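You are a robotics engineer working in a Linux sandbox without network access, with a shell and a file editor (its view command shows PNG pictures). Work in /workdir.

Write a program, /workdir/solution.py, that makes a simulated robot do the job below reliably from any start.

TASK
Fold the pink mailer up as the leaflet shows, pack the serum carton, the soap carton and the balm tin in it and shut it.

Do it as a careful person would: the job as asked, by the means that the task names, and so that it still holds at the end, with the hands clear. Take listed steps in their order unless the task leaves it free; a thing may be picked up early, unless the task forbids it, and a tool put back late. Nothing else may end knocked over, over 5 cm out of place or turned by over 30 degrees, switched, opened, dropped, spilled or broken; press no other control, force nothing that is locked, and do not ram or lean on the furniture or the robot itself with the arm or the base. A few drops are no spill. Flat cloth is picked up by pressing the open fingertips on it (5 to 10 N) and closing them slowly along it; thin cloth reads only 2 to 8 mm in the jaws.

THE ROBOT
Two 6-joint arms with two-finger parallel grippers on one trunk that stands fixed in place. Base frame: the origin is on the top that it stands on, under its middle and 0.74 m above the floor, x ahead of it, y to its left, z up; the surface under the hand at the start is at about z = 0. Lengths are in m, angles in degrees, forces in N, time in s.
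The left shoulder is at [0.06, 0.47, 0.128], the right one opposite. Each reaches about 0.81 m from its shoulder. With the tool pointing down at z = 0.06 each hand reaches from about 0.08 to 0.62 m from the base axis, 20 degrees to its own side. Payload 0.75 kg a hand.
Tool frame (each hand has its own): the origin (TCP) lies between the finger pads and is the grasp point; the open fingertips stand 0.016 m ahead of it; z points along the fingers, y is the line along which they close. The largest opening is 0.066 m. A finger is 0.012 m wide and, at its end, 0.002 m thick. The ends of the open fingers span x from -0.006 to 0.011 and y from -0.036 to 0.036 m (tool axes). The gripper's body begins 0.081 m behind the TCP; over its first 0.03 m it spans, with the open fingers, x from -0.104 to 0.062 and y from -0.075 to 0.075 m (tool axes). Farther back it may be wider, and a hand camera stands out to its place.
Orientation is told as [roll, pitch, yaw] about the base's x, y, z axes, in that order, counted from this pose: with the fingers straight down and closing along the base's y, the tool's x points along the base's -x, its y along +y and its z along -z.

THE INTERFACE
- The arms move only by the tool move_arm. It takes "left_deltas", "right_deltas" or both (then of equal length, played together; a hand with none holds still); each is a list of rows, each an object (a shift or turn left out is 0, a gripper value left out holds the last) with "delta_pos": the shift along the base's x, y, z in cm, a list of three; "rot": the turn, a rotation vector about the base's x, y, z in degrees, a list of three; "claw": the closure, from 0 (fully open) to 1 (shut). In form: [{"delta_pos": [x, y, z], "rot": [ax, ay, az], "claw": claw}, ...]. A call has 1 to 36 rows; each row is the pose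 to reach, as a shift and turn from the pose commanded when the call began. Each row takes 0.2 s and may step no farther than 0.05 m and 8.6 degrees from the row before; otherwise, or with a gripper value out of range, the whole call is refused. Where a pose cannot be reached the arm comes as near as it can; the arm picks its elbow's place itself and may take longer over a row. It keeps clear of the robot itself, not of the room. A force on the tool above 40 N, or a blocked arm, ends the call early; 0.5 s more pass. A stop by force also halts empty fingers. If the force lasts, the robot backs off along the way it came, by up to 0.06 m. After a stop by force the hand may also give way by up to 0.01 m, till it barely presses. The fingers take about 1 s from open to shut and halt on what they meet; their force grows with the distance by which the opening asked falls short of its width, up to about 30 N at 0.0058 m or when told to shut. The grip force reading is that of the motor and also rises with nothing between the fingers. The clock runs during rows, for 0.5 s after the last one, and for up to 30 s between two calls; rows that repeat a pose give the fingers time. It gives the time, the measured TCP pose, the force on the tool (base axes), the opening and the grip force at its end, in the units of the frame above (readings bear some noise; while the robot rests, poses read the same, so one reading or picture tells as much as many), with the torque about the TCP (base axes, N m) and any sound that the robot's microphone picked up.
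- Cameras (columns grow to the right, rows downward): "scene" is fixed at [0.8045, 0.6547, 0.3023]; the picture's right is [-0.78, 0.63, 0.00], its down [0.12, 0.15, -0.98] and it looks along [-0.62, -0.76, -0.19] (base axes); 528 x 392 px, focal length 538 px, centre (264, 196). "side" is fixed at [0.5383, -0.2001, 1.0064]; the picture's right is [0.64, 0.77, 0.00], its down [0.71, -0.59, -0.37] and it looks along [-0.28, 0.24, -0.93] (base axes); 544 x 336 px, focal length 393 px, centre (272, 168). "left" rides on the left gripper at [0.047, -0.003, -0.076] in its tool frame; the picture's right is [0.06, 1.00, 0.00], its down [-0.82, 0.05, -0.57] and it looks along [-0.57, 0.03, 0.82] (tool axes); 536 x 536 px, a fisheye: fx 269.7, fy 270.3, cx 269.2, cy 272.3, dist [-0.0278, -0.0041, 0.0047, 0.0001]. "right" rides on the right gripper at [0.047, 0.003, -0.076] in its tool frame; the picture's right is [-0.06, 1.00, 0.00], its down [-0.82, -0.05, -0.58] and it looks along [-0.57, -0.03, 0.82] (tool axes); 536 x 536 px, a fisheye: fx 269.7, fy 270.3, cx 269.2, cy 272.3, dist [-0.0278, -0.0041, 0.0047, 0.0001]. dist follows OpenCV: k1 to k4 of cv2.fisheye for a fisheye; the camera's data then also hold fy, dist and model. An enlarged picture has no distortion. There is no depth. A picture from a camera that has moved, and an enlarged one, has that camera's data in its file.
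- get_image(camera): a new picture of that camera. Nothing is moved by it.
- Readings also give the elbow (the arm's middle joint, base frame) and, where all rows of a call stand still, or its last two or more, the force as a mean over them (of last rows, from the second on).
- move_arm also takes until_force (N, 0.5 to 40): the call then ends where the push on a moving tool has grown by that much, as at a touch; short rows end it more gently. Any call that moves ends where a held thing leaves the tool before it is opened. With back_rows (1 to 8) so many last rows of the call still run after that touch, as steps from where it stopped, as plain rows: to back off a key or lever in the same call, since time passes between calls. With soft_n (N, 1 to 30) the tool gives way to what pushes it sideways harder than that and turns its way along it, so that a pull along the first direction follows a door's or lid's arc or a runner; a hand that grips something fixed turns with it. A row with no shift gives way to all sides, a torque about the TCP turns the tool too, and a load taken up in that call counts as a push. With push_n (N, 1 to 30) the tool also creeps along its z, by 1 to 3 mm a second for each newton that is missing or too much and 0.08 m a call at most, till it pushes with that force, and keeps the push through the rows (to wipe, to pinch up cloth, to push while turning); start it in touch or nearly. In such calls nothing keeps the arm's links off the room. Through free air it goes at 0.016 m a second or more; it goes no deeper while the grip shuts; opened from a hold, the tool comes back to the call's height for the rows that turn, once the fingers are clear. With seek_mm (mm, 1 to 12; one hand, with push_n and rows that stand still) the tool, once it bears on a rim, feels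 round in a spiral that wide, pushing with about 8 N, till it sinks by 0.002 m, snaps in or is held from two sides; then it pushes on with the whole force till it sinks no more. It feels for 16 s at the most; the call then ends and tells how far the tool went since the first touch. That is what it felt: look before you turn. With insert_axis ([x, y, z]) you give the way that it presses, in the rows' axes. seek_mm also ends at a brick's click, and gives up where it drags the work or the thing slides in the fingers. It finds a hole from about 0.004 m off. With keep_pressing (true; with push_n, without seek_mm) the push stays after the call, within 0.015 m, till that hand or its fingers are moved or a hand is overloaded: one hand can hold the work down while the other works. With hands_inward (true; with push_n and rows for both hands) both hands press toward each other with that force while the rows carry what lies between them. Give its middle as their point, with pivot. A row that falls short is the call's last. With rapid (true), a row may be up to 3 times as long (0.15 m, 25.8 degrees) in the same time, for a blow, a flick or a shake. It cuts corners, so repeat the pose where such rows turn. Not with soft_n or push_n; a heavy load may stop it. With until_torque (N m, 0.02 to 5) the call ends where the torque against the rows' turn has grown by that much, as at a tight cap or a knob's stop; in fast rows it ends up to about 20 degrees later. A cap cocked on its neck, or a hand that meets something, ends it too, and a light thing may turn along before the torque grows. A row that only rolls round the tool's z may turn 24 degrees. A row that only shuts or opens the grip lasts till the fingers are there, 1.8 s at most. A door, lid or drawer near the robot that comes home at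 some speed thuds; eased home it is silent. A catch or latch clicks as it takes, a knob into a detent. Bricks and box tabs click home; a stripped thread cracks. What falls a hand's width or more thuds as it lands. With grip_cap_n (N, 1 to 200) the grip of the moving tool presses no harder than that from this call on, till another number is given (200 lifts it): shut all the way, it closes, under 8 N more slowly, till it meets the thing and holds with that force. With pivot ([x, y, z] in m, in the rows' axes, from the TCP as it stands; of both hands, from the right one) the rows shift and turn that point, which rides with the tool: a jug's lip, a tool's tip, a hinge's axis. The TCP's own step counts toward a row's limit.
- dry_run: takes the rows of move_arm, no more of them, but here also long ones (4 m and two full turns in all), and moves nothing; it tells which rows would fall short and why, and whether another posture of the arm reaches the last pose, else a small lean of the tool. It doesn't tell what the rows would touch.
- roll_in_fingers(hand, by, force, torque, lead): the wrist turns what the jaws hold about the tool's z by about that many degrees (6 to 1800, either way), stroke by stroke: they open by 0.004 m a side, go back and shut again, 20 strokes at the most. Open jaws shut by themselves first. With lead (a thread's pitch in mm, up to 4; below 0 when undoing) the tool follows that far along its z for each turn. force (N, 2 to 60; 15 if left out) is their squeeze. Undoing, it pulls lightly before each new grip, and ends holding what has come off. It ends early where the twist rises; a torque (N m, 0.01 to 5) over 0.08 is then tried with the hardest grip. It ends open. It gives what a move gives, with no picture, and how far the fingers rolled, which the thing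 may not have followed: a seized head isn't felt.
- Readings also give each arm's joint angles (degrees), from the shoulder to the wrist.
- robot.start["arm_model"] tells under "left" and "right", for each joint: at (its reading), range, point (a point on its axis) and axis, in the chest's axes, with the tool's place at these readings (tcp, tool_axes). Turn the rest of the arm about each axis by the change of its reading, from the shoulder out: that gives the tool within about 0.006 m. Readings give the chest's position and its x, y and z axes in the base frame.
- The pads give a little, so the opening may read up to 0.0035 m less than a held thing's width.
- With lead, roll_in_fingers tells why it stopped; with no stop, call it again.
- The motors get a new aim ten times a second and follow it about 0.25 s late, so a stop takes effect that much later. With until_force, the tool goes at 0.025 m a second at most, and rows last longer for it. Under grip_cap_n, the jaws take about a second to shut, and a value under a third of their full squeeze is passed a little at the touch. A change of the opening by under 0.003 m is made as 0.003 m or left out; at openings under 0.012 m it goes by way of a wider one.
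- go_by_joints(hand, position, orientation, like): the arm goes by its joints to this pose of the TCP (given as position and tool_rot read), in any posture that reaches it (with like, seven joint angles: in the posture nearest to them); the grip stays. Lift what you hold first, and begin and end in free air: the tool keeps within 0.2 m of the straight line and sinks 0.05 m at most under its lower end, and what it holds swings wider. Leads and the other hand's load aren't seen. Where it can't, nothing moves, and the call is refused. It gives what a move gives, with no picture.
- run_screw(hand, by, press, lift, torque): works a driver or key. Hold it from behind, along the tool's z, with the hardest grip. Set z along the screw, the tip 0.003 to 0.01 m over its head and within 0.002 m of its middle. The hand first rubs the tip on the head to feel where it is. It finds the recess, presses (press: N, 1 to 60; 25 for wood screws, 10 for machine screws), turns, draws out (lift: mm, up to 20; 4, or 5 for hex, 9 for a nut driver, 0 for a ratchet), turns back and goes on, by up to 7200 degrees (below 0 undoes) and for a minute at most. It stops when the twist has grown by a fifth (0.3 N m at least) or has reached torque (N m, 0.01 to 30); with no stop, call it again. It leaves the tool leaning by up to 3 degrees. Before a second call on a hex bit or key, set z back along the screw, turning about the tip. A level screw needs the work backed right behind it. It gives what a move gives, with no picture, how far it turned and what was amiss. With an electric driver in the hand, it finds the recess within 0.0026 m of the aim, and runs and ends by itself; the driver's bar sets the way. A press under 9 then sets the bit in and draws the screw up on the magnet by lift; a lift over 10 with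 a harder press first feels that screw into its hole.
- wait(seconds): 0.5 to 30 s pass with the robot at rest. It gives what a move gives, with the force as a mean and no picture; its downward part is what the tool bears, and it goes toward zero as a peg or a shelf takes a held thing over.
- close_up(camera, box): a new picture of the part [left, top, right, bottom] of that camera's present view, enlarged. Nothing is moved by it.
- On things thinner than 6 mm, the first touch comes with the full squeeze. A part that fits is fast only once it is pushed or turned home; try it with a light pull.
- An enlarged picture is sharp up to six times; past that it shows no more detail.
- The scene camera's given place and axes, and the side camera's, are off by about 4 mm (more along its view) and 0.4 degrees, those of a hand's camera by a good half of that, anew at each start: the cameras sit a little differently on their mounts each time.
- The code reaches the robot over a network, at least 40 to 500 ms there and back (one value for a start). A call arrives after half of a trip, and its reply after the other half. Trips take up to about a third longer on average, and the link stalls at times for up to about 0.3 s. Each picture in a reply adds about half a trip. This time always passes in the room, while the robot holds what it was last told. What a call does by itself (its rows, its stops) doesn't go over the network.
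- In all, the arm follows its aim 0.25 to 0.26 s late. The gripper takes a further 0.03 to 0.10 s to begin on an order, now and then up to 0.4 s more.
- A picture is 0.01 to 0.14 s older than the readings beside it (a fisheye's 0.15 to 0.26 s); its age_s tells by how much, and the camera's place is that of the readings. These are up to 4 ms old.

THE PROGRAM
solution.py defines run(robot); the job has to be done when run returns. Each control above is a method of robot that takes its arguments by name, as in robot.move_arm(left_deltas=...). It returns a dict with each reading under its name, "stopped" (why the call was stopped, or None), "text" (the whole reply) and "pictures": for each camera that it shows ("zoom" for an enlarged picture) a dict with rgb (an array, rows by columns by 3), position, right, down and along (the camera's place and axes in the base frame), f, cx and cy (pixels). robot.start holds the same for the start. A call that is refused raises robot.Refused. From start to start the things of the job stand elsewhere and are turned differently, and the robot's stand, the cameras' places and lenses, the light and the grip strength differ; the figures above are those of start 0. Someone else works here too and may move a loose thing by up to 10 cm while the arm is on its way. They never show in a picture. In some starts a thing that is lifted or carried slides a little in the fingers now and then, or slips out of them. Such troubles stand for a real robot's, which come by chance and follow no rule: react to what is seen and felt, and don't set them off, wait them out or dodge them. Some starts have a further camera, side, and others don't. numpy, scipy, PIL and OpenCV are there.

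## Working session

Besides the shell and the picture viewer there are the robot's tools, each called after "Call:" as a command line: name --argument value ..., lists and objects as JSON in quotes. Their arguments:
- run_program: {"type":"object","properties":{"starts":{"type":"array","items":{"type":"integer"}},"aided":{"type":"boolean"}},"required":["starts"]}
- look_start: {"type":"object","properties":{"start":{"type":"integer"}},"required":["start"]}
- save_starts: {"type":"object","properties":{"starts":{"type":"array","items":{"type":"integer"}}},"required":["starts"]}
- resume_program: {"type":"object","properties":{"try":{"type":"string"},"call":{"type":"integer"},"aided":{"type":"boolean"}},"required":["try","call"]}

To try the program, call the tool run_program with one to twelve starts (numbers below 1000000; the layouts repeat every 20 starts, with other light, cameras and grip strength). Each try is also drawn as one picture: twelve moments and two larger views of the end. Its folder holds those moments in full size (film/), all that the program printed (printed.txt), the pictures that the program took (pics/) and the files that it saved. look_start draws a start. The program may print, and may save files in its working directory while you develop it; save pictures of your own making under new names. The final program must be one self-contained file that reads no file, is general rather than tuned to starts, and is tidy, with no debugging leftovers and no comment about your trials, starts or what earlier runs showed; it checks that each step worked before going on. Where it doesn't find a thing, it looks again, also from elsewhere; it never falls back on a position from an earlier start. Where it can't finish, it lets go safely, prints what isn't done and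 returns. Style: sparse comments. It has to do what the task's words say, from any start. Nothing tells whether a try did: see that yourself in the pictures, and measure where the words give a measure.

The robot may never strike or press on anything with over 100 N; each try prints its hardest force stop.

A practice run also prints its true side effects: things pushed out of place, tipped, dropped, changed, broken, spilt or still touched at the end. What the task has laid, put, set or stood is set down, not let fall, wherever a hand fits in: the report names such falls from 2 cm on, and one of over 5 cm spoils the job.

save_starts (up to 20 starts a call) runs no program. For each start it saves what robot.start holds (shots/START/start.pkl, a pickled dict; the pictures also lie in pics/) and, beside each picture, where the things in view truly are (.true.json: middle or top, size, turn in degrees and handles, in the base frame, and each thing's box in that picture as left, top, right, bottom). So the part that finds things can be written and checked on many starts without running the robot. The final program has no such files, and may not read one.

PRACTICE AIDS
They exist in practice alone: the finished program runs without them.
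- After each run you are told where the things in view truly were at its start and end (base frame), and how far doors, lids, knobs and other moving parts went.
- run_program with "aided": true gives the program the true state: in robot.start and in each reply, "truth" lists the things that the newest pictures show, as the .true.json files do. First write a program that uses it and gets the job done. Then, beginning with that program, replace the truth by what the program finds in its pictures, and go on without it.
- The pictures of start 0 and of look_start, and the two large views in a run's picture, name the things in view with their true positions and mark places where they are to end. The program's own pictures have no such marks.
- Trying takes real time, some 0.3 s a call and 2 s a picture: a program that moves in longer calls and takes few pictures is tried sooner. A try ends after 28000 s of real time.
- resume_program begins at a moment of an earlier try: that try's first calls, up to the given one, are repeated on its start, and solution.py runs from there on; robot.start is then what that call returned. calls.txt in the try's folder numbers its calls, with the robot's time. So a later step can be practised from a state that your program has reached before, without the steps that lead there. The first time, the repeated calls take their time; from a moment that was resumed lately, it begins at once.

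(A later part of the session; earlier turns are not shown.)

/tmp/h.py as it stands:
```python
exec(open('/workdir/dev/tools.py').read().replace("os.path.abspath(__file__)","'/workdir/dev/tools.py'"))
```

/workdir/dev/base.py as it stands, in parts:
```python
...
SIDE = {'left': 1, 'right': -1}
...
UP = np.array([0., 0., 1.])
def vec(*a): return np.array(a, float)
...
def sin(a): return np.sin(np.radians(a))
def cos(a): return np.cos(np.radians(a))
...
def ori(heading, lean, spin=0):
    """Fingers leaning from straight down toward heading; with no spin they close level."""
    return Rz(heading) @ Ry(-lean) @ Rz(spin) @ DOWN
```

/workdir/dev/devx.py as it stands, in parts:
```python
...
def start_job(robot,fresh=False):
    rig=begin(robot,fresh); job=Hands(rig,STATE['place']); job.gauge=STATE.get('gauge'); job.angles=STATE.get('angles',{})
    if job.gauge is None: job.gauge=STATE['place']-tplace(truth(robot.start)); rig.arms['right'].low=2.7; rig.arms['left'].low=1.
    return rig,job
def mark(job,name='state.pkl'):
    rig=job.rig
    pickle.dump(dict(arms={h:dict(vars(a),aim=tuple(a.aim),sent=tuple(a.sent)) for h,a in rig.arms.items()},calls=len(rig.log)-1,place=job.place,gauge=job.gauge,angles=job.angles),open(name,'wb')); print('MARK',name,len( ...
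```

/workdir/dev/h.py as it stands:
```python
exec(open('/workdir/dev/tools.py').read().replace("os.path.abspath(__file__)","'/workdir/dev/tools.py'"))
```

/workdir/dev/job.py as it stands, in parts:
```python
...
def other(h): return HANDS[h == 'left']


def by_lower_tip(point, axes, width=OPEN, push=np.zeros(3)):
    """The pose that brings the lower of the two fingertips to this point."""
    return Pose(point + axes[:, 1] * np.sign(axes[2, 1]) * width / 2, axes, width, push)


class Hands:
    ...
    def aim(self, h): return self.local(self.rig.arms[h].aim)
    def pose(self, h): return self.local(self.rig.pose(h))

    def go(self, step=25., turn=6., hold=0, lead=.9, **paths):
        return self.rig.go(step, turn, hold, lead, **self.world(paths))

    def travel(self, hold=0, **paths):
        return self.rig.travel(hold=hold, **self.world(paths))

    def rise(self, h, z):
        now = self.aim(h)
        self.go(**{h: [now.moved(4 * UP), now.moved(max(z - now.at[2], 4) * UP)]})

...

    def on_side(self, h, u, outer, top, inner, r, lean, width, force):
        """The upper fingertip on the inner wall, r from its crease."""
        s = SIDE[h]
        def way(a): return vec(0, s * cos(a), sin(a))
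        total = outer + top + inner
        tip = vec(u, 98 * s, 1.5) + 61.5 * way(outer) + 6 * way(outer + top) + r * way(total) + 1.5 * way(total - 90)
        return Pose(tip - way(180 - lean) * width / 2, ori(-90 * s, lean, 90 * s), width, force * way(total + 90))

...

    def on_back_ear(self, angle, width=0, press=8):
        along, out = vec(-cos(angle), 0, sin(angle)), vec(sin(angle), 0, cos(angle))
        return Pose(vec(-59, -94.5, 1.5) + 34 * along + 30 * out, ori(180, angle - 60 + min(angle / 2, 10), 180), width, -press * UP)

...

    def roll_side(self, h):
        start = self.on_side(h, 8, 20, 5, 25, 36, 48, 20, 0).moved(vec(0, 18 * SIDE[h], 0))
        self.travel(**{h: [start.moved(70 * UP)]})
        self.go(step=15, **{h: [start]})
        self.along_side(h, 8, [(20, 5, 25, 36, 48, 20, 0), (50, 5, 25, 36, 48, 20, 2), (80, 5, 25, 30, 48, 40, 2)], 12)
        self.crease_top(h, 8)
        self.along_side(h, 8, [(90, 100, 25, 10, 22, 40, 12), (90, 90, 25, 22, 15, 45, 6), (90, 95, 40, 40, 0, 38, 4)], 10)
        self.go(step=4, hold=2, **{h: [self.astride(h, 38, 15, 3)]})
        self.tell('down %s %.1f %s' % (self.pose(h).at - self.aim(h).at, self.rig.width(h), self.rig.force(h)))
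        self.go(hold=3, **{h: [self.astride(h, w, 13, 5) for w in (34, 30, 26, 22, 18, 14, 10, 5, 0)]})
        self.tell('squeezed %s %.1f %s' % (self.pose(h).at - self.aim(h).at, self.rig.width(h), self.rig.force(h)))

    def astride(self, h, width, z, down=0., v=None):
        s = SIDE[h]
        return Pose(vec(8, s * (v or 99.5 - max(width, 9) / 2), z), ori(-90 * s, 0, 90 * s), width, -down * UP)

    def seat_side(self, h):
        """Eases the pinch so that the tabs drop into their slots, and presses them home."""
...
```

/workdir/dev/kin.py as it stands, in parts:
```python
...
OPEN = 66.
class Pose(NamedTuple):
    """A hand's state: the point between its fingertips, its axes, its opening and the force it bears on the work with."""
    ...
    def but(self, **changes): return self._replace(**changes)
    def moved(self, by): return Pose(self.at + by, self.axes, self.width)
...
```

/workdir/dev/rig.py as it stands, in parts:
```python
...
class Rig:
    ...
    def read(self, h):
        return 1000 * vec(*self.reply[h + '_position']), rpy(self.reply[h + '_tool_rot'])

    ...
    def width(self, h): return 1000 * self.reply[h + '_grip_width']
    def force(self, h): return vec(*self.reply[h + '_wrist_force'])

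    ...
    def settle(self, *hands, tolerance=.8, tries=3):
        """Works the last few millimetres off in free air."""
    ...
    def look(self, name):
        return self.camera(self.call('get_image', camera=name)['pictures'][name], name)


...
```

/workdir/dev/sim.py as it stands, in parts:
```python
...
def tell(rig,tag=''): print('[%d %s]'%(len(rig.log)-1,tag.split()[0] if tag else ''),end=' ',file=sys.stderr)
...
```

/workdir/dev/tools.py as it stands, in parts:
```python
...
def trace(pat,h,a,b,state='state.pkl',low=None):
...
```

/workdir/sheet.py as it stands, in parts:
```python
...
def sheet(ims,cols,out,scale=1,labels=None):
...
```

```bash
cd /workdir/dev; python3 - <<'E'
s=open('job.py').read()
a=s.index("    def on_side(self"); b=s.index("    def on_back_ear(self")
s=s[:a]+'''    def on_side(self, h, u, finger, outer, top, inner, r, lean, width, force):
        """The inward (finger = 1) or outward (-1) fingertip on the inner wall, r from its crease."""
        s = SIDE[h]
        def way(a): return vec(0, s * cos(a), sin(a))
        total = outer + top + inner
        tip = vec(u, 98 * s, 1.5) + 61.5 * way(outer) + 6 * way(outer + top) + r * way(total) + 1.5 * way(total - 90)
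        return Pose(tip - finger * way(180 - lean) * width / 2, ori(-90 * s, lean, 90 * s), width, force * way(total + 90))

    def along_side(self, h, u, finger, stages, hold=0):
        """Passes these stages of the side's folding, while the other hand bears against the push."""
        stages, path = vec(*stages), []
        for a, b in zip(stages, stages[1:]):
            n = int(max(abs(b - a)[:3].max() / 7, abs(b - a)[3] / 8, abs(b - a)[6] / 4, 1))
            path += [self.on_side(h, u, finger, *(a + t * (b - a))) for t in np.linspace(0, 1, n + 1)[1:]]
        holder = self.aim(other(h))
        against = [holder.but(push=holder.push * UP - to.push * [0, .8, 0]) for to in path]
        self.go(step=12, hold=hold, **{h: path, other(h): against})
        self.tell('%s %s %.1f %s' % (stages[-1], self.pose(h).at - self.aim(h).at, self.rig.width(h), self.rig.force(h)))

    def raise_side(self, h, u):
        """Gets a finger under the lifted inner wall and pushes it up until the outer wall stands."""
        start = 0, 0, 9, 66, 35, 40, 0
        self.travel(**{h: [self.on_side(h, u, -1, *start).moved(60 * UP)]})
        self.go(step=15, **{h: [self.on_side(h, u, -1, *start)]})
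        self.along_side(h, u, -1, [start, (0, 0, 11, 42, 35, 40, 0), (0, 10, 25, 42, 35, 40, 2.5), (90, 10, 25, 42, 35, 40, 2.5)])
        self.along_side(h, u, -1, [(90, 10, 25, 42, 35, 40, 0), (25, 5, 20, 42, 35, OPEN, 0)])

    def crease_top(self, h, u):
        """Pushes so near the wall's two creases that the outer one has to give."""
        start = 25, 5, 20, 10, 35, OPEN, 0
        self.go(step=10, **{h: [self.on_side(h, u, -1, *start)]})
        self.rig.settle(h, tries=2)
        self.along_side(h, u, -1, [start, (90, 5, 20, 10, 35, OPEN, 3)])
        self.along_side(h, u, -1, [(90, 5, 20, 10, 35, OPEN, 3), (90, 10, 25, 10, 35, OPEN, 13), (90, 50, 25, 10, 35, OPEN, 14)])
        self.along_side(h, u, -1, [(90, 50, 25, 10, 35, OPEN, 14), (90, 100, 25, 10, 20, OPEN, 15)], 12)
        self.along_side(h, u, -1, [(90, 100, 25, 10, 20, OPEN, 15), (88, 60, 20, 10, 35, OPEN, 2), (32, 48, 15, 10, 35, OPEN, 0)])
        self.go(**{h: [self.aim(h).moved(vec(0, 25 * SIDE[h], 45)), self.aim(h).moved(vec(0, 60 * SIDE[h], 70))]})
        self.tell('left')

'''+s[b:]
a=s.index("    def roll_side(self"); b=s.index("        self.go(step=4, hold=2, **{h: [self.astride(h, 38, 15, 3)]})")
s=s[:a]+'''    def roll_side(self, h):
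        start = 45, 48, 15, 40, 48, 30, 0
        near = self.on_side(h, 8, 1, *start).moved(vec(0, 35 * SIDE[h], -2))
        self.travel(**{h: [near.moved(45 * UP), near]})
        self.go(step=10, **{h: [self.on_side(h, 8, 1, *start)]})
        self.along_side(h, 8, 1, [start, (90, 72, 20, 40, 35, 58, 3)])
        self.along_side(h, 8, 1, [(90, 72, 20, 40, 35, 58, 3), (90, 92, 25, 40, 14, 48, 4), (90, 95, 40, 40, 0, 38, 4)])
'''+s[b:]
open('job.py','w').write(s)
E
cat > g9.py <<'E'
def run(robot):
    rig,job=start_job(robot); A=job.angles
    try:
        for k in ('outer','top','inner'): A.pop((k,-1),0)
        job.travel(right=[job.on_side('right',8,-1,20,5,20,66,35,OPEN,0).moved(vec(0,-20,60)),job.on_side('right',8,-1,20,5,20,66,35,OPEN,0)])
        job.crease_top('right',8); mark(job,'s7.pkl')
        job.roll_side('right'); mark(job,'s8.pkl'); job.seat_side('right')
        job.rise('right',140); rig.look('scene'); job.tell()
    finally: mark(job); pickle.dump(rig.log,open('log.pkl','wb'))
E
cd ..; ./mk g9.py '047*' s6.pkl; python3 dev/sim.py resume 2>&1 | grep -v "^$" | grep -v "left . from" | tail -30
```

```text
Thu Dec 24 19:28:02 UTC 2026
[3 [90.] 
[4 [90.] 
[5 [] 
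[6 [32.] [7 left] 
!! call 10 right 6 from frea- row 10 at [ -5. -29.  -0.]
[10 [90.] 
!! call 11 right 6 from frea- row 0 at [ -5. -28.   0.]
[11 [90.] [12 down] 
!! call 13 right 1 from frea- row 8 at [ 2.  6. -8.]
[13 squeezed] 
!! call 14 right 1 from frea- row 0 at [-5.  6.  0.]
[14 eased] 
!! call 15 right 7 from frea- row 0 at [ 2. 12.  0.]
[19 pressed] [22 ] 
dry ok 22 calls 40 s
```

Call:
resume_program --try "047_start4" --call 191 --aided true

```text
start 4: the program crashed; ended at 413 s after 12 calls; force stops 1, the hardest at 47 N; side effects: mailer right side is still touched; mailer right inner is still touched; mailer left inner is still touched; picture: runs/051_start4/film.png
truly, at the start (base frame, m): pink mailer middle [0.277, -0.128, 0.002], turned 93.0 degrees; serum carton middle [0.198, 0.23, 0.024], turned 88.0 degrees; pink mailer inside top [0.273, -0.128, 0.003], turned 93.0 degrees; soap carton middle [0.268, 0.228, 0.02], turned 81.0 degrees; balm tin middle [0.341, 0.213, 0.02], turned 85.0 degrees; pink mailer right outer wall middle [0.27, 0.001, 0.002], turned to -0.0 degrees (shut 90.0, open 0.0); pink mailer right front ear middle [0.358, -0.001, 0.002], turned to -0.0 degrees (shut 90.0, open 0.0); pink mailer front wall middle [0.366, -0.122, 0.002], turned to 0.0 degrees (shut 90.0, open 0.0); pink mailer right wall top middle [0.268, 0.035, 0.002], turned to 0.0 degrees (shut 90.0, open 0.0); pink mailer right back ear middle [0.182, -0.012, 0.002], turned to 0.0 degrees (shut 90.0, open 0.0); pink mailer back wall middle [0.188, -0.133, 0.002], turned to -0.0 degrees (shut 90.0, open 0.0); pink mailer right inner wall middle [0.266, 0.068, 0.002], turned to 0.0 degrees (shut 90.0, open 0.0); order board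 middle [0.27, 0.224, 0.005], turned 85.0 degrees; pink mailer left outer wall middle [0.285, -0.256, 0.002], turned to -0.0 degrees (shut 90.0, open 0.0); pink mailer right lid wing middle [0.093, -0.029, 0.002], turned to 0.0 degrees (shut 90.0, open 0.0); pink mailer left front ear middle [0.373, -0.243, 0.002], turned to -0.0 degrees (shut 90.0, open 0.0)
truly, at the end (base frame, m): pink mailer middle [0.29, -0.108, 0.002], turned 95.0 degrees; serum carton middle [0.198, 0.23, 0.024], turned 88.0 degrees; pink mailer inside top [0.286, -0.108, 0.003], turned 95.0 degrees; soap carton middle [0.268, 0.228, 0.02], turned 81.0 degrees; balm tin middle [0.341, 0.213, 0.02], turned 85.0 degrees; pink mailer right outer wall middle [0.282, -0.01, 0.032], turned to 90.4 degrees (shut 90.0, open 0.0); pink mailer right inner wall middle [0.283, -0.017, 0.032], turned to 86.5 degrees (shut 90.0, open 0.0); pink mailer right wall top middle [0.283, -0.014, 0.062], turned to 94.0 degrees (shut 90.0, open 0.0); pink mailer right front ear middle [0.316, -0.011, 0.031], turned to 90.0 degrees (shut 90.0, open 0.0); pink mailer left inner wall middle [0.298, -0.207, 0.061], turned to -2.8 degrees (shut 90.0, open 0.0); pink mailer left wall top middle [0.301, -0.239, 0.051], turned to 112.6 degrees (shut 90.0, open 0.0); pink mailer right back ear middle [0.25, -0.016, 0.031], turned to 90.0 degrees (shut 90.0, open 0.0); pink mailer left front ear middle [0.331, -0.199, 0.031], turned to 91.8 degrees (shut 90.0, open 0.0); pink mailer left outer wall middle [0.3, -0.224, 0.026], turned to 53.1 degrees (shut 90.0, open 0.0); pink mailer left back ear middle [0.265, -0.205, 0.031], turned to 89.9 degrees (shut 90.0, open 0.0); pink mailer left lid wing middle [0.239, -0.222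, 0.121], turned to 0.2 degrees (shut 90.0, open 0.0)
truly, parts that move: pink mailer right outer wall turns from 90 (shut) to 0 (open) degrees: -0 at the start, -0 to 90.4 on the way, 90.4 at the end; pink mailer right front ear turns from 90 (shut) to 0 (open) degrees: -0 at the start, -0 to 90 on the way, 90 at the end; pink mailer front wall turns from 90 (shut) to 0 (open) degrees: 0 at the start, 0 to 88.4 on the way, 88.4 at the end; pink mailer right wall top turns from 90 (shut) to 0 (open) degrees: 0 at the start, 0 to 94.1 on the way, 94 at the end; pink mailer right back ear turns from 90 (shut) to 0 (open) degrees: 0 at the start, 0 to 90 on the way, 90 at the end; pink mailer back wall turns from 90 (shut) to 0 (open) degrees: -0 at the start, -0 to 89.4 on the way, 89.3 at the end; pink mailer right inner wall turns from 90 (shut) to 0 (open) degrees: 0 at the start, 0 to 86.7 on the way, 86.5 at the end; pink mailer left outer wall turns from 90 (shut) to 0 (open) degrees: -0 at the start, -0 to 90.5 on the way, 53.1 at the end
5 [90.  5. 20. 10. 35. 66.  3.] [ 0.5  0.9 -1.9] 65.9 [-1.7 -3.3  0.6] [ 278.  -118.     4.1] z2 t0 baea+=89.7 baea-=90.0 frea-=93.9 in+=86.7 in-=25.4 ou+=90.1 ou-=90.4 to+=93.8 wi+=1.0
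6 [90. 50. 25. 10. 35. 66. 14.] [-0.3  1.3 -7.3] 65.3 [2.  0.8 7.5] [ 277.8 -119.     3.8] z2 t0 baea-=93.2 front=88.3 in-=41.6
7 [ 90. 100.  25.  10.  20.  66.  15.] [-1.6 -1.2 -1.4] 64.0 [-5.1  5.6 19.6] [ 277.3 -119.     3.8] z2 t0 baea-=89.4 frea-=89.4 in-=46.2 ou-=88.7
8 [32. 48. 15. 10. 35. 66.  0.] [ 0.5  0.7 -0. ] 65.9 [ 0.8 -1.   0.8] [ 277.3 -119.     3.8] z2 t0 in-=26.2 ou-=42.6
9 left [ 277.4 -119.     3.8] z2 t0 back=89.3
MARK s7.pkl 9
STOP 413.3 stopped in row 11 (right hand): the force on the tool passed its limit at 47 N (the readings are from after the stop); the commanded pose is now the measured one
MARK state.pkl 12
Traceback (most recent call last):
  File "solution.py", line 818, in run
    job.roll_side('right'); mark(job,'s8.pkl'); job.seat_side('right')
    ~~~~~~~~~~~~~^^^^^^^^^
  File "solution.py", line 702, in roll_side
    self.along_side(h, 8, 1, [start, (90, 72, 20, 40, 35, 58, 3)])
    ~~~~~~~~~~~~~~~^^^^^^^^^^^^^^^^^^^^^^^^^^^^^^^^^^^^^^^^^^^^^^^
  File "solution.py", line 657, in along_side
    self.go(step=12, hold=hold, **{h: path, other(h): against})
    ~~~~~~~^^^^^^^^^^^^^^^^^^^^^^^^^^^^^^^^^^^^^^^^^^^^^^^^^^^^
  File "solution.py", line 549, in go
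    return self.rig.go(step, turn, hold, lead, **self.world(paths))
           ~~~~~~~~~~~^^^^^^^^^^^^^^^^^^^^^^^^^^^^^^^^^^^^^^^^^^^^^
  File "solution.py", line 221, in go
    return self.send(rows)
           ~~~~~~~~~^^^^^^
  File "solution.py", line 199, in send
    raise Stuck('a hand was stopped: %s' % reply['stopped'])
<run_path>.Stuck: a hand was stopped: stopped in row 11 (right hand): the force on the tool passed its limit at 47 N (the readings are from after the stop); the commanded pose is now the measured one
```

```bash
cd /workdir; ls runs/051_start4/film; python3 -c "
exec(open('/workdir/dev/h.py').read())
fs=sorted(glob.glob('/workdir/runs/051_start4/film/*.png'))
ims=[np.array(Image.open(f))[...,:3] for f in fs]
print(ims[0].shape)
ims=[cv2.resize(np.clip(i[100:330,130:400]*1.7,0,255).astype(np.uint8),None,fx=1.6,fy=1.6,interpolation=cv2.INTER_CUBIC) for i in ims[4:]]
sheet(ims,4,'/workdir/v/a.png',1,[os.path.basename(f) for f in fs[4:]])
trace('051*','right',0,12)
"
```

```text
00_387s.png
01_387s.png
02_387s.png
03_387s.png
04_387s.png
05_387s.png
06_409s.png
07_409s.png
08_409s.png
09_409s.png
10_413s.png
11_413s.png
(400, 640, 3)
0 star 0 [ -33.  -103.2  134.5] [-33.  -81.4 134.6] [ 0.7  0.1 -1.3] 22 ou+=89.6 in+=86.7 to+=93.8 baea+=89.5 wi+=1.0 front=88.3 in-=25.4 baea-=89.7
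1 move 9 [  10.2 -205.6   78.2] [   9.6 -152.   116.5] [0.3 1.  1.9] 66 ou+=89.6 in+=86.7 to+=93.8 baea+=89.5 in-=25.4 wi+=1.0 front=88.3 ou-=34.8 back=89.4 frea-=93.9
2 move 6 [   9.8 -165.2   42.7] [   9.7 -111.5   80.9] [-0.3  0.8  0.6] 66 ou+=89.7 in+=86.7 to+=93.8 in-=25.4 baea+=89.5 ou-=34.8 frea-=93.9 baea-=89.7 wi+=1.0 front=88.3
3 move 1 [   7.8 -166.6   37.2] [   7.8 -112.7   75.1] [-0.5  0.7  0.6] 66 ou+=89.7 in+=86.7 to+=93.8 in-=25.4 baea+=89.5 ou-=34.8 frea-=93.9 baea-=89.7 wi+=1.0 front=88.3
4 move 1 [   5.9 -167.8   35.9] [   5.9 -113.7   73.5] [-0.5 -0.5  0.4] 66 ou+=89.7 in+=86.7 in-=25.4 to+=93.8 baea+=89.5 ou-=34.8 frea-=93.9 baea-=89.7 wi+=1.0 front=88.3
5 move 9 [  8.1 -94.8  77.1] [  8.2 -40.4 114.3] [-1.7 -3.3  0.6] 66 ou+=90.1 in+=86.7 in-=25.4 to+=93.8 baea+=89.7 ou-=90.4 frea-=93.9 baea-=90.0 wi+=1.0
6 move 7 [  8.  -82.7  64.1] [  7.9 -28.7 100.9] [2.  0.8 7.5] 65 ou+=89.9 in+=86.7 to+=93.7 baea+=89.6 in-=41.6 ou-=90.5 frea-=93.9 baea-=93.2 front=88.3
7 move 19 [  7.1 -83.3  56.7] [  7.2 -23.   78. ] [-5.1  5.6 19.6] 64 ou+=89.6 in+=86.3 to+=94.1 baea+=89.5 in-=46.2 ou-=88.7 frea-=89.4 baea-=89.4 front=88.4
8 move 13 [   9.1 -151.    50. ] [  9.1 -97.1  87.9] [ 0.8 -1.   0.8] 66 in-=26.2 ou+=89.8 in+=86.3 to+=94.1 baea+=89.6 ou-=42.6 frea-=89.1 baea-=89.0 wi+=1.0 front=88.4
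9 move 5 [   9.1 -210.9  118.7] [   9.4 -157.   156.5] [-0.7  0.8 -2. ] 66 ou+=89.8 in+=86.3 to+=94.1 baea+=89.6 in-=25.5 wi+=1.0 front=88.4 back=89.3 ou-=42.6
10 move 5 [   8.5 -184.4   65.8] [   8.7 -164.4   88.4] [ 1.5 -0.2  2. ] 30 ou+=89.9 in+=86.3 to+=94.1 baea+=89.6 in-=25.5 ou-=42.6 wi+=1.0 front=88.4 frea-=89.1 baea-=89.0
11 move 4 [   8.8 -149.8   66.8] [   8.9 -129.6   89.3] [-0.9  0.1 -0.1] 30 ou+=89.9 in+=86.3 to+=94.1 in-=25.5 baea+=89.6 ou-=42.6 frea-=89.1 baea-=89.0 wi+=1.0 front=88.4
12 move 11 [   8.4 -121.2   57.3] [  9.4 -75.6  92.9] [ 0.  -2.1  4.4] 58 ou+=90.4 in+=86.5 to+=94.0 in-=-2.9 baea+=89.9 frea-=91.8 ou-=53.1 baea-=89.9 wi+=1.0 front=88.4
```

View /workdir/v/a.png

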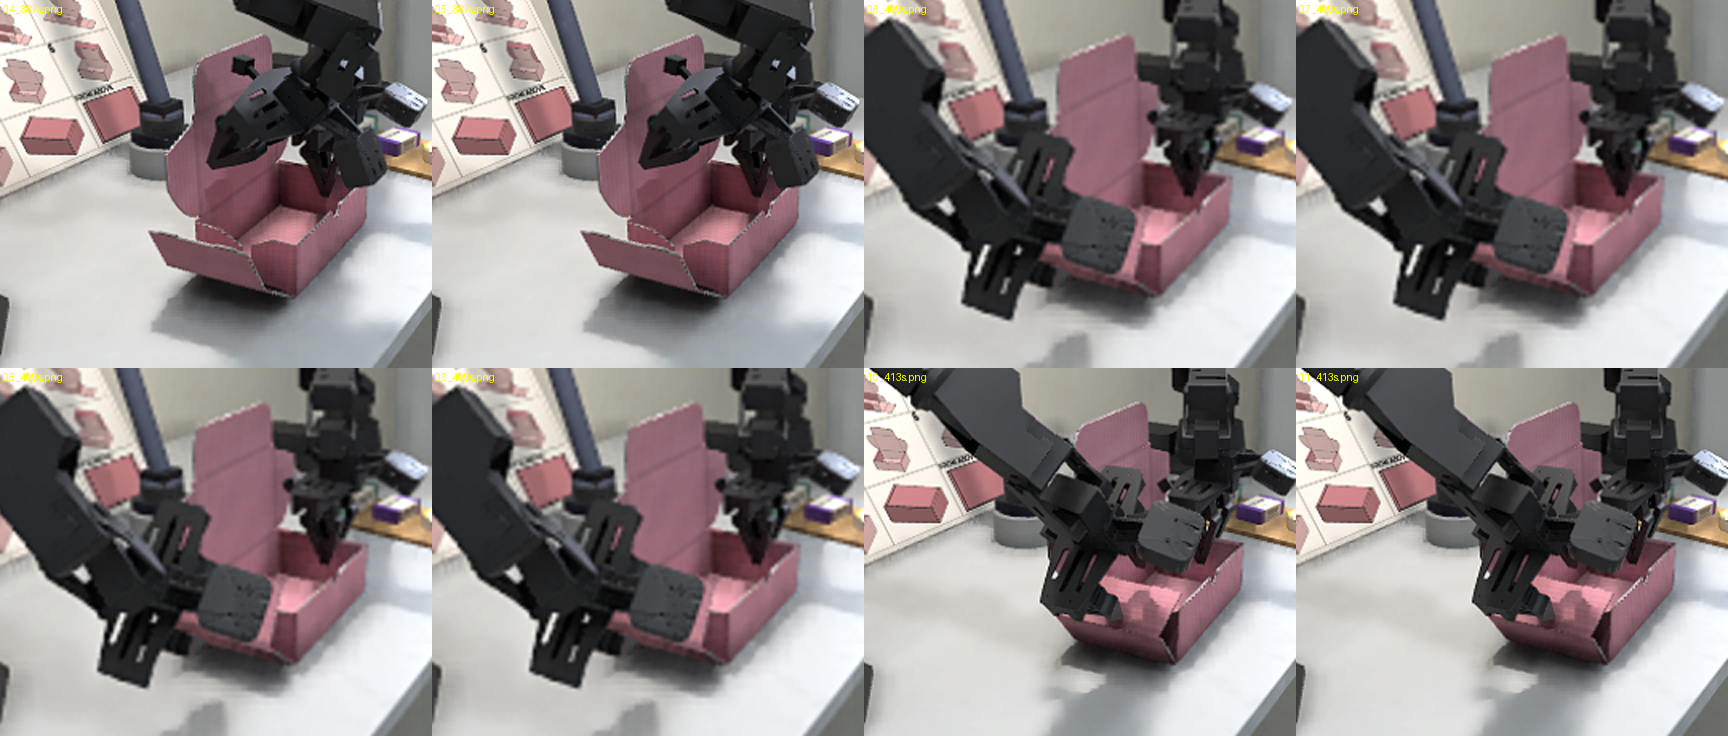

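```bash
cd /workdir/dev; python3 - <<'E'
s=open('job.py').read()
a=s.index("    def roll_side(self"); b=s.index("        self.go(step=4, hold=2, **{h: [self.astride(h, 38, 15, 3)]})")
s=s[:a]+'''    def roll_side(self, h):
        s = SIDE[h]
        def at(a, r=48, lean=48, width=50, force=3.):
            normal = vec(0, -s * sin(a), cos(a))
            tip = vec(8, s * (98 + r * cos(a)), 1.5 + r * sin(a)) - 1.5 * normal
            return by_lower_tip(tip, ori(-90 * s, lean, 90 * s), width, force * normal)
        near = at(42, force=0).moved(vec(0, 55 * s, 0))
        self.travel(**{h: [near.moved(70 * UP), near]})
        self.go(step=10, **{h: [at(42, force=1)]})
        self.tell('under %s' % (self.pose(h).at - self.aim(h).at))
        self.go(step=8, **{h: [at(a) for a in range(48, 91, 6)]})
        self.tell('up %s' % (self.pose(h).at - self.aim(h).at))
        self.go(step=6, **{h: [at(90, 38, 35, 58, 2)]})
        self.tell('on %s' % (self.pose(h).at - self.aim(h).at))
        self.along_side(h, 8, 1, [(90, 72, 20, 40, 35, 58, 3), (90, 92, 25, 40, 14, 48, 4), (90, 95, 40, 40, 0, 38, 4)])
'''+s[b:]
open('job.py','w').write(s)
E
cat > g9.py <<'E'
def run(robot):
    rig,job=start_job(robot); A=job.angles
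    try:
        rig.look('right'); job.tell()
        job.roll_side('right'); mark(job,'s8.pkl'); job.seat_side('right')
        job.rise('right',140); rig.look('scene'); job.tell()
    finally: mark(job); pickle.dump(rig.log,open('log.pkl','wb'))
E
cd ..; ./mk g9.py '051*' s7.pkl; python3 dev/sim.py resume 2>&1 | grep -v "^$" | grep -v "left . from" | tail -30
```

```text
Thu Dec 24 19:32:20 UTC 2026
[1 ] [3 under] [4 up] [5 on] 
[6 [90.] [7 down] 
!! call 8 right 0 from baea- row 6 at [ 17.   8. -36.]
[8 squeezed] 
!! call 9 right 1 from frea- row 0 at [-16.   8. -24.]
[9 eased] 
!! call 10 right 3 from frea- row 0 at [-2. 12. -0.]
!! call 11 right 7 from frea- row 0 at [ 5. 12.  0.]
!! call 14 right 6 from frea- row 5 at [-5.  2.  0.]
[14 pressed] [17 ] 
dry ok 17 calls 24 s
```

Call:
resume_program --try "051_start4" --call 200 --aided true

```text
start 4: the program ran to its end; ended at 436 s after 20 calls; force stops 0; side effects: mailer right side is still touched; mailer right inner is still touched; picture: runs/052_start4/film.png
truly, at the start (base frame, m): pink mailer middle [0.277, -0.128, 0.002], turned 93.0 degrees; serum carton middle [0.198, 0.23, 0.024], turned 88.0 degrees; pink mailer inside top [0.273, -0.128, 0.003], turned 93.0 degrees; soap carton middle [0.268, 0.228, 0.02], turned 81.0 degrees; balm tin middle [0.341, 0.213, 0.02], turned 85.0 degrees; pink mailer right outer wall middle [0.27, 0.001, 0.002], turned to -0.0 degrees (shut 90.0, open 0.0); pink mailer right front ear middle [0.358, -0.001, 0.002], turned to -0.0 degrees (shut 90.0, open 0.0); pink mailer front wall middle [0.366, -0.122, 0.002], turned to 0.0 degrees (shut 90.0, open 0.0); pink mailer right wall top middle [0.268, 0.035, 0.002], turned to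 0.0 degrees (shut 90.0, open 0.0); pink mailer right back ear middle [0.182, -0.012, 0.002], turned to 0.0 degrees (shut 90.0, open 0.0); pink mailer back wall middle [0.188, -0.133, 0.002], turned to -0.0 degrees (shut 90.0, open 0.0); pink mailer right inner wall middle [0.266, 0.068, 0.002], turned to 0.0 degrees (shut 90.0, open 0.0); order board middle [0.27, 0.224, 0.005], turned 85.0 degrees; pink mailer left outer wall middle [0.285, -0.256, 0.002], turned to -0.0 degrees (shut 90.0, open 0.0); pink mailer right lid wing middle [0.093, -0.029, 0.002], turned to 0.0 degrees (shut 90.0, open 0.0); pink mailer left front ear middle [0.373, -0.243, 0.002], turned to -0.0 degrees (shut 90.0, open 0.0)
truly, at the end (base frame, m): pink mailer middle [0.278, -0.118, 0.002], turned 94.0 degrees; serum carton middle [0.198, 0.23, 0.024], turned 88.0 degrees; pink mailer inside top [0.274, -0.118, 0.003], turned 94.0 degrees; soap carton middle [0.268, 0.228, 0.02], turned 81.0 degrees; balm tin middle [0.341, 0.213, 0.02], turned 85.0 degrees; pink mailer right outer wall middle [0.271, -0.019, 0.032], turned to 89.6 degrees (shut 90.0, open 0.0); pink mailer right inner wall middle [0.272, -0.026, 0.032], turned to 86.4 degrees (shut 90.0, open 0.0); pink mailer right wall top middle [0.272, -0.023, 0.062], turned to 94.1 degrees (shut 90.0, open 0.0); pink mailer right front ear middle [0.305, -0.021, 0.031], turned to 89.5 degrees (shut 90.0, open 0.0); pink mailer right back ear middle [0.239, -0.025, 0.031], turned to 89.5 degrees (shut 90.0, open 0.0); pink mailer left lid wing middle [0.224, -0.231, 0.121], turned to 0.2 degrees (shut 90.0, open 0.0); pink mailer left wall top middle [0.284, -0.213, 0.063], turned to 80.7 degrees (shut 90.0, open 0.0); pink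 mailer right lid wing middle [0.21, -0.012, 0.121], turned to 1.0 degrees (shut 90.0, open 0.0); pink mailer front wall middle [0.337, -0.114, 0.032], turned to 88.9 degrees (shut 90.0, open 0.0); pink mailer back wall middle [0.219, -0.122, 0.032], turned to 89.3 degrees (shut 90.0, open 0.0); pink mailer left inner wall middle [0.284, -0.209, 0.034], turned to 98.5 degrees (shut 90.0, open 0.0)
truly, parts that move: pink mailer right outer wall turns from 90 (shut) to 0 (open) degrees: -0 at the start, -0 to 90.1 on the way, 89.6 at the end; pink mailer right front ear turns from 90 (shut) to 0 (open) degrees: -0 at the start, -0 to 89.6 on the way, 89.5 at the end; pink mailer front wall turns from 90 (shut) to 0 (open) degrees: 0 at the start, 0 to 88.9 on the way, 88.9 at the end; pink mailer right wall top turns from 90 (shut) to 0 (open) degrees: 0 at the start, 0 to 94.1 on the way, 94.1 at the end; pink mailer right back ear turns from 90 (shut) to 0 (open) degrees: 0 at the start, 0 to 89.7 on the way, 89.5 at the end; pink mailer back wall turns from 90 (shut) to 0 (open) degrees: -0 at the start, -0 to 89.4 on the way, 89.3 at the end; pink mailer right inner wall turns from 90 (shut) to 0 (open) degrees: 0 at the start, 0 to 86.7 on the way, 86.4 at the end; pink mailer left outer wall turns from 90 (shut) to 0 (open) degrees: -0 at the start, -0 to 90.5 on the way, 89.6 at the end
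1  [ 277.4 -118.9    3.8] z2 t0 back=89.3 baea+=89.6 frea+=89.6 front=88.4 in+=86.3 in-=25.5 ou+=89.8 to+=94.1 to-=54.4 wi+=1.0
3 under [-0.7  1.7  1.6] [ 277.3 -119.     3.8] z2 t0 baea-=89.0 frea-=89.1 in-=28.6 ou-=63.7 to-=68.0
4 up [-0.2  1.9  0.7] [ 277.3 -119.     3.8] z2 t0 baea-=90.0 frea-=90.0 in-=26.4 ou-=90.4 to-=55.6
5 on [0.4 1.5 0.7] [ 277.7 -119.     3.8] z2 t0 to-=56.7
6 [90. 95. 40. 40.  0. 38.  4.] [ 0.3 -3.1 -3.4] 38.2 [-1.   1.8  0.7] [ 277.5 -119.     3.8] z2 t0 frea-=89.3 in-=61.1 ou-=87.6 to-=83.4
7 down [-0.4 -0.6 -1.8] 38.1 [0.7 1.2 1.8] [ 277.5 -119.     3.8] z2 t0 in-=53.7 ou-=88.8 to-=98.0
8 squeezed [-0.1  2.2 -0.7] 8.3 [2.7 4.  3.5] [ 277.7 -118.     3.8] z2 t0 in-=109.8 ou-=90.0 to-=70.3
MARK s8.pkl 8
9 eased [ 277.7 -118.     3.8] z2 t0 in-=103.2 to-=77.1
17 pressed [-0.8 -1.5 -0.3] [ 1.4  2.5 29.9] [ 277.7 -118.     3.8] z2 t0 in-=98.5 to-=80.7 heard: click, click
20  [ 278.  -117.9    4. ] z2 t0 
MARK state.pkl 20
```

```bash
cd /workdir/dev; cat handmodel.py
```

```text
from scipy.spatial import cKDTree
def _box(x0,x1,y0,y1,z0,z1,st=8):
    g=[np.linspace(a,b,max(2,int(abs(b-a)/st)+1)) for a,b in ((x0,x1),(y0,y1),(z0,z1))]
    P=np.stack(np.meshgrid(*g,indexing='ij'),-1); m=np.ones(P.shape[:3],bool); m[1:-1,1:-1,1:-1]=False
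    return P[m]
_BODY=np.r_[_box(-33,33,-75,75,-112,-88),_box(15,58,-11,11,-104,-80),_box(-125,-72,-25,25,-148,-97),_box(-72,-30,-15,15,-150,-125),_box(-32,32,-32,32,-245,-112,12)]
def _finger(w):
    out=[]
    for z in np.arange(0,-89,-4.):
        x0,x1=-np.interp(-z,[0,58],[5,31]),np.interp(-z,[0,58],[5,24]); y0=w/2+np.interp(-z,[0,58],[0,5.5]); y1=w/2+np.interp(-z,[0,45],[2,24])
        out+=[(x,y*s,z) for x in np.linspace(x0,x1,4) for y in (y0,y1) for s in (1,-1)]
    return np.array(out)
def hand_points(h,pose,arm=True):
    P=pose.at+np.r_[_BODY,_finger(pose.width)]@pose.axes.T
    return P
def clearance(poses):
    if np.linalg.norm(poses['left'].at-poses['right'].at)>380: return 99
    return cKDTree(hand_points('left',poses['left'])).query(hand_points('right',poses['right']),distance_upper_bound=99)[0].min()

def panel_points(angles,place,least=8):
    F=frames(angles,placed(place)); out=[]; names=[]
    for n,v in PANELS.items():
        P=v[3]; g=np.stack(np.meshgrid(np.arange(P[:,0].min(),P[:,0].max()+.1,4),np.arange(P[:,1].min(),P[:,1].max()+.1,4)),-1).reshape(-1,2)
        g=np.array([p for p in g if cv2.pointPolygonTest(P.astype(np.float32),tuple(map(float,p)),True)>-.5]+list(P))
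        X=F[n][0]+np.c_[g,np.full(len(g),1.5)]@F[n][1].T; X=X[X[:,2]>least]; out+=list(X); names+=[n]*len(X)
    return np.array(out).reshape(-1,3),names
```

```bash
cd /workdir; ls; ls dev; cat dev/LIB; cat dev/mk mk 2>/dev/null; wc -l dev/*.py
```

```text
__pycache__
dev
mk
ortho.py
pics
runs
sheet.py
shots
solution.py
start0
v
z
LIB
an2.py
base.py
cal1.py
cal2.py
cal2g.py
calib.py
devx.py
e1.py
e10.py
e11.py
e2.py
e3.py
e4.py
e5.py
e6.py
e7.py
e8.py
e9.py
f1.py
f2.py
g1.py
g2.py
g3.py
g4.py
g5.py
g6.py
g7.py
g8.py
g9.py
gx.py
h.py
handmodel.py
job.py
kin.py
model.py
rig.py
sim.py
t.py
tools.py
vision.py
base.py kin.py rig.py model.py vision.py calib.py job.py devx.py gx.py
#!/bin/bash
# usage: mk main.py [state run dir]
cd /workdir/dev; cat $(cat LIB) > ../solution.py
if [ -n "$2" ]; then python3 -c "
import base64,glob;print('import base64\nSTATE=pickle.loads(base64.b64decode(%r))'%base64.b64encode(open(sorted(glob.glob('/workdir/runs/$2'))[-1]+'/${3:-state.pkl}','rb').read()))" >> ../solution.py; fi
cat $1 >> ../solution.py; python3 -m py_compile ../solution.py; date
   17 dev/an2.py
   33 dev/base.py
   55 dev/cal1.py
   27 dev/cal2.py
    5 dev/cal2g.py
   45 dev/calib.py
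   57 dev/devx.py
   16 dev/e1.py
   19 dev/e10.py
    9 dev/e11.py
   29 dev/e2.py
   23 dev/e3.py
   19 dev/e4.py
   22 dev/e5.py
   16 dev/e6.py
   23 dev/e7.py
   24 dev/e8.py
   22 dev/e9.py
   29 dev/f1.py
   31 dev/f2.py
   26 dev/g1.py
   27 dev/g2.py
   12 dev/g3.py
   11 dev/g4.py
   22 dev/g5.py
   21 dev/g6.py
    7 dev/g7.py
   14 dev/g8.py
    7 dev/g9.py
   20 dev/gx.py
    1 dev/h.py
   26 dev/handmodel.py
  220 dev/job.py
   89 dev/kin.py
   50 dev/model.py
  158 dev/rig.py
   76 dev/sim.py
   11 dev/t.py
   50 dev/tools.py
  145 dev/vision.py
 1514 total
```

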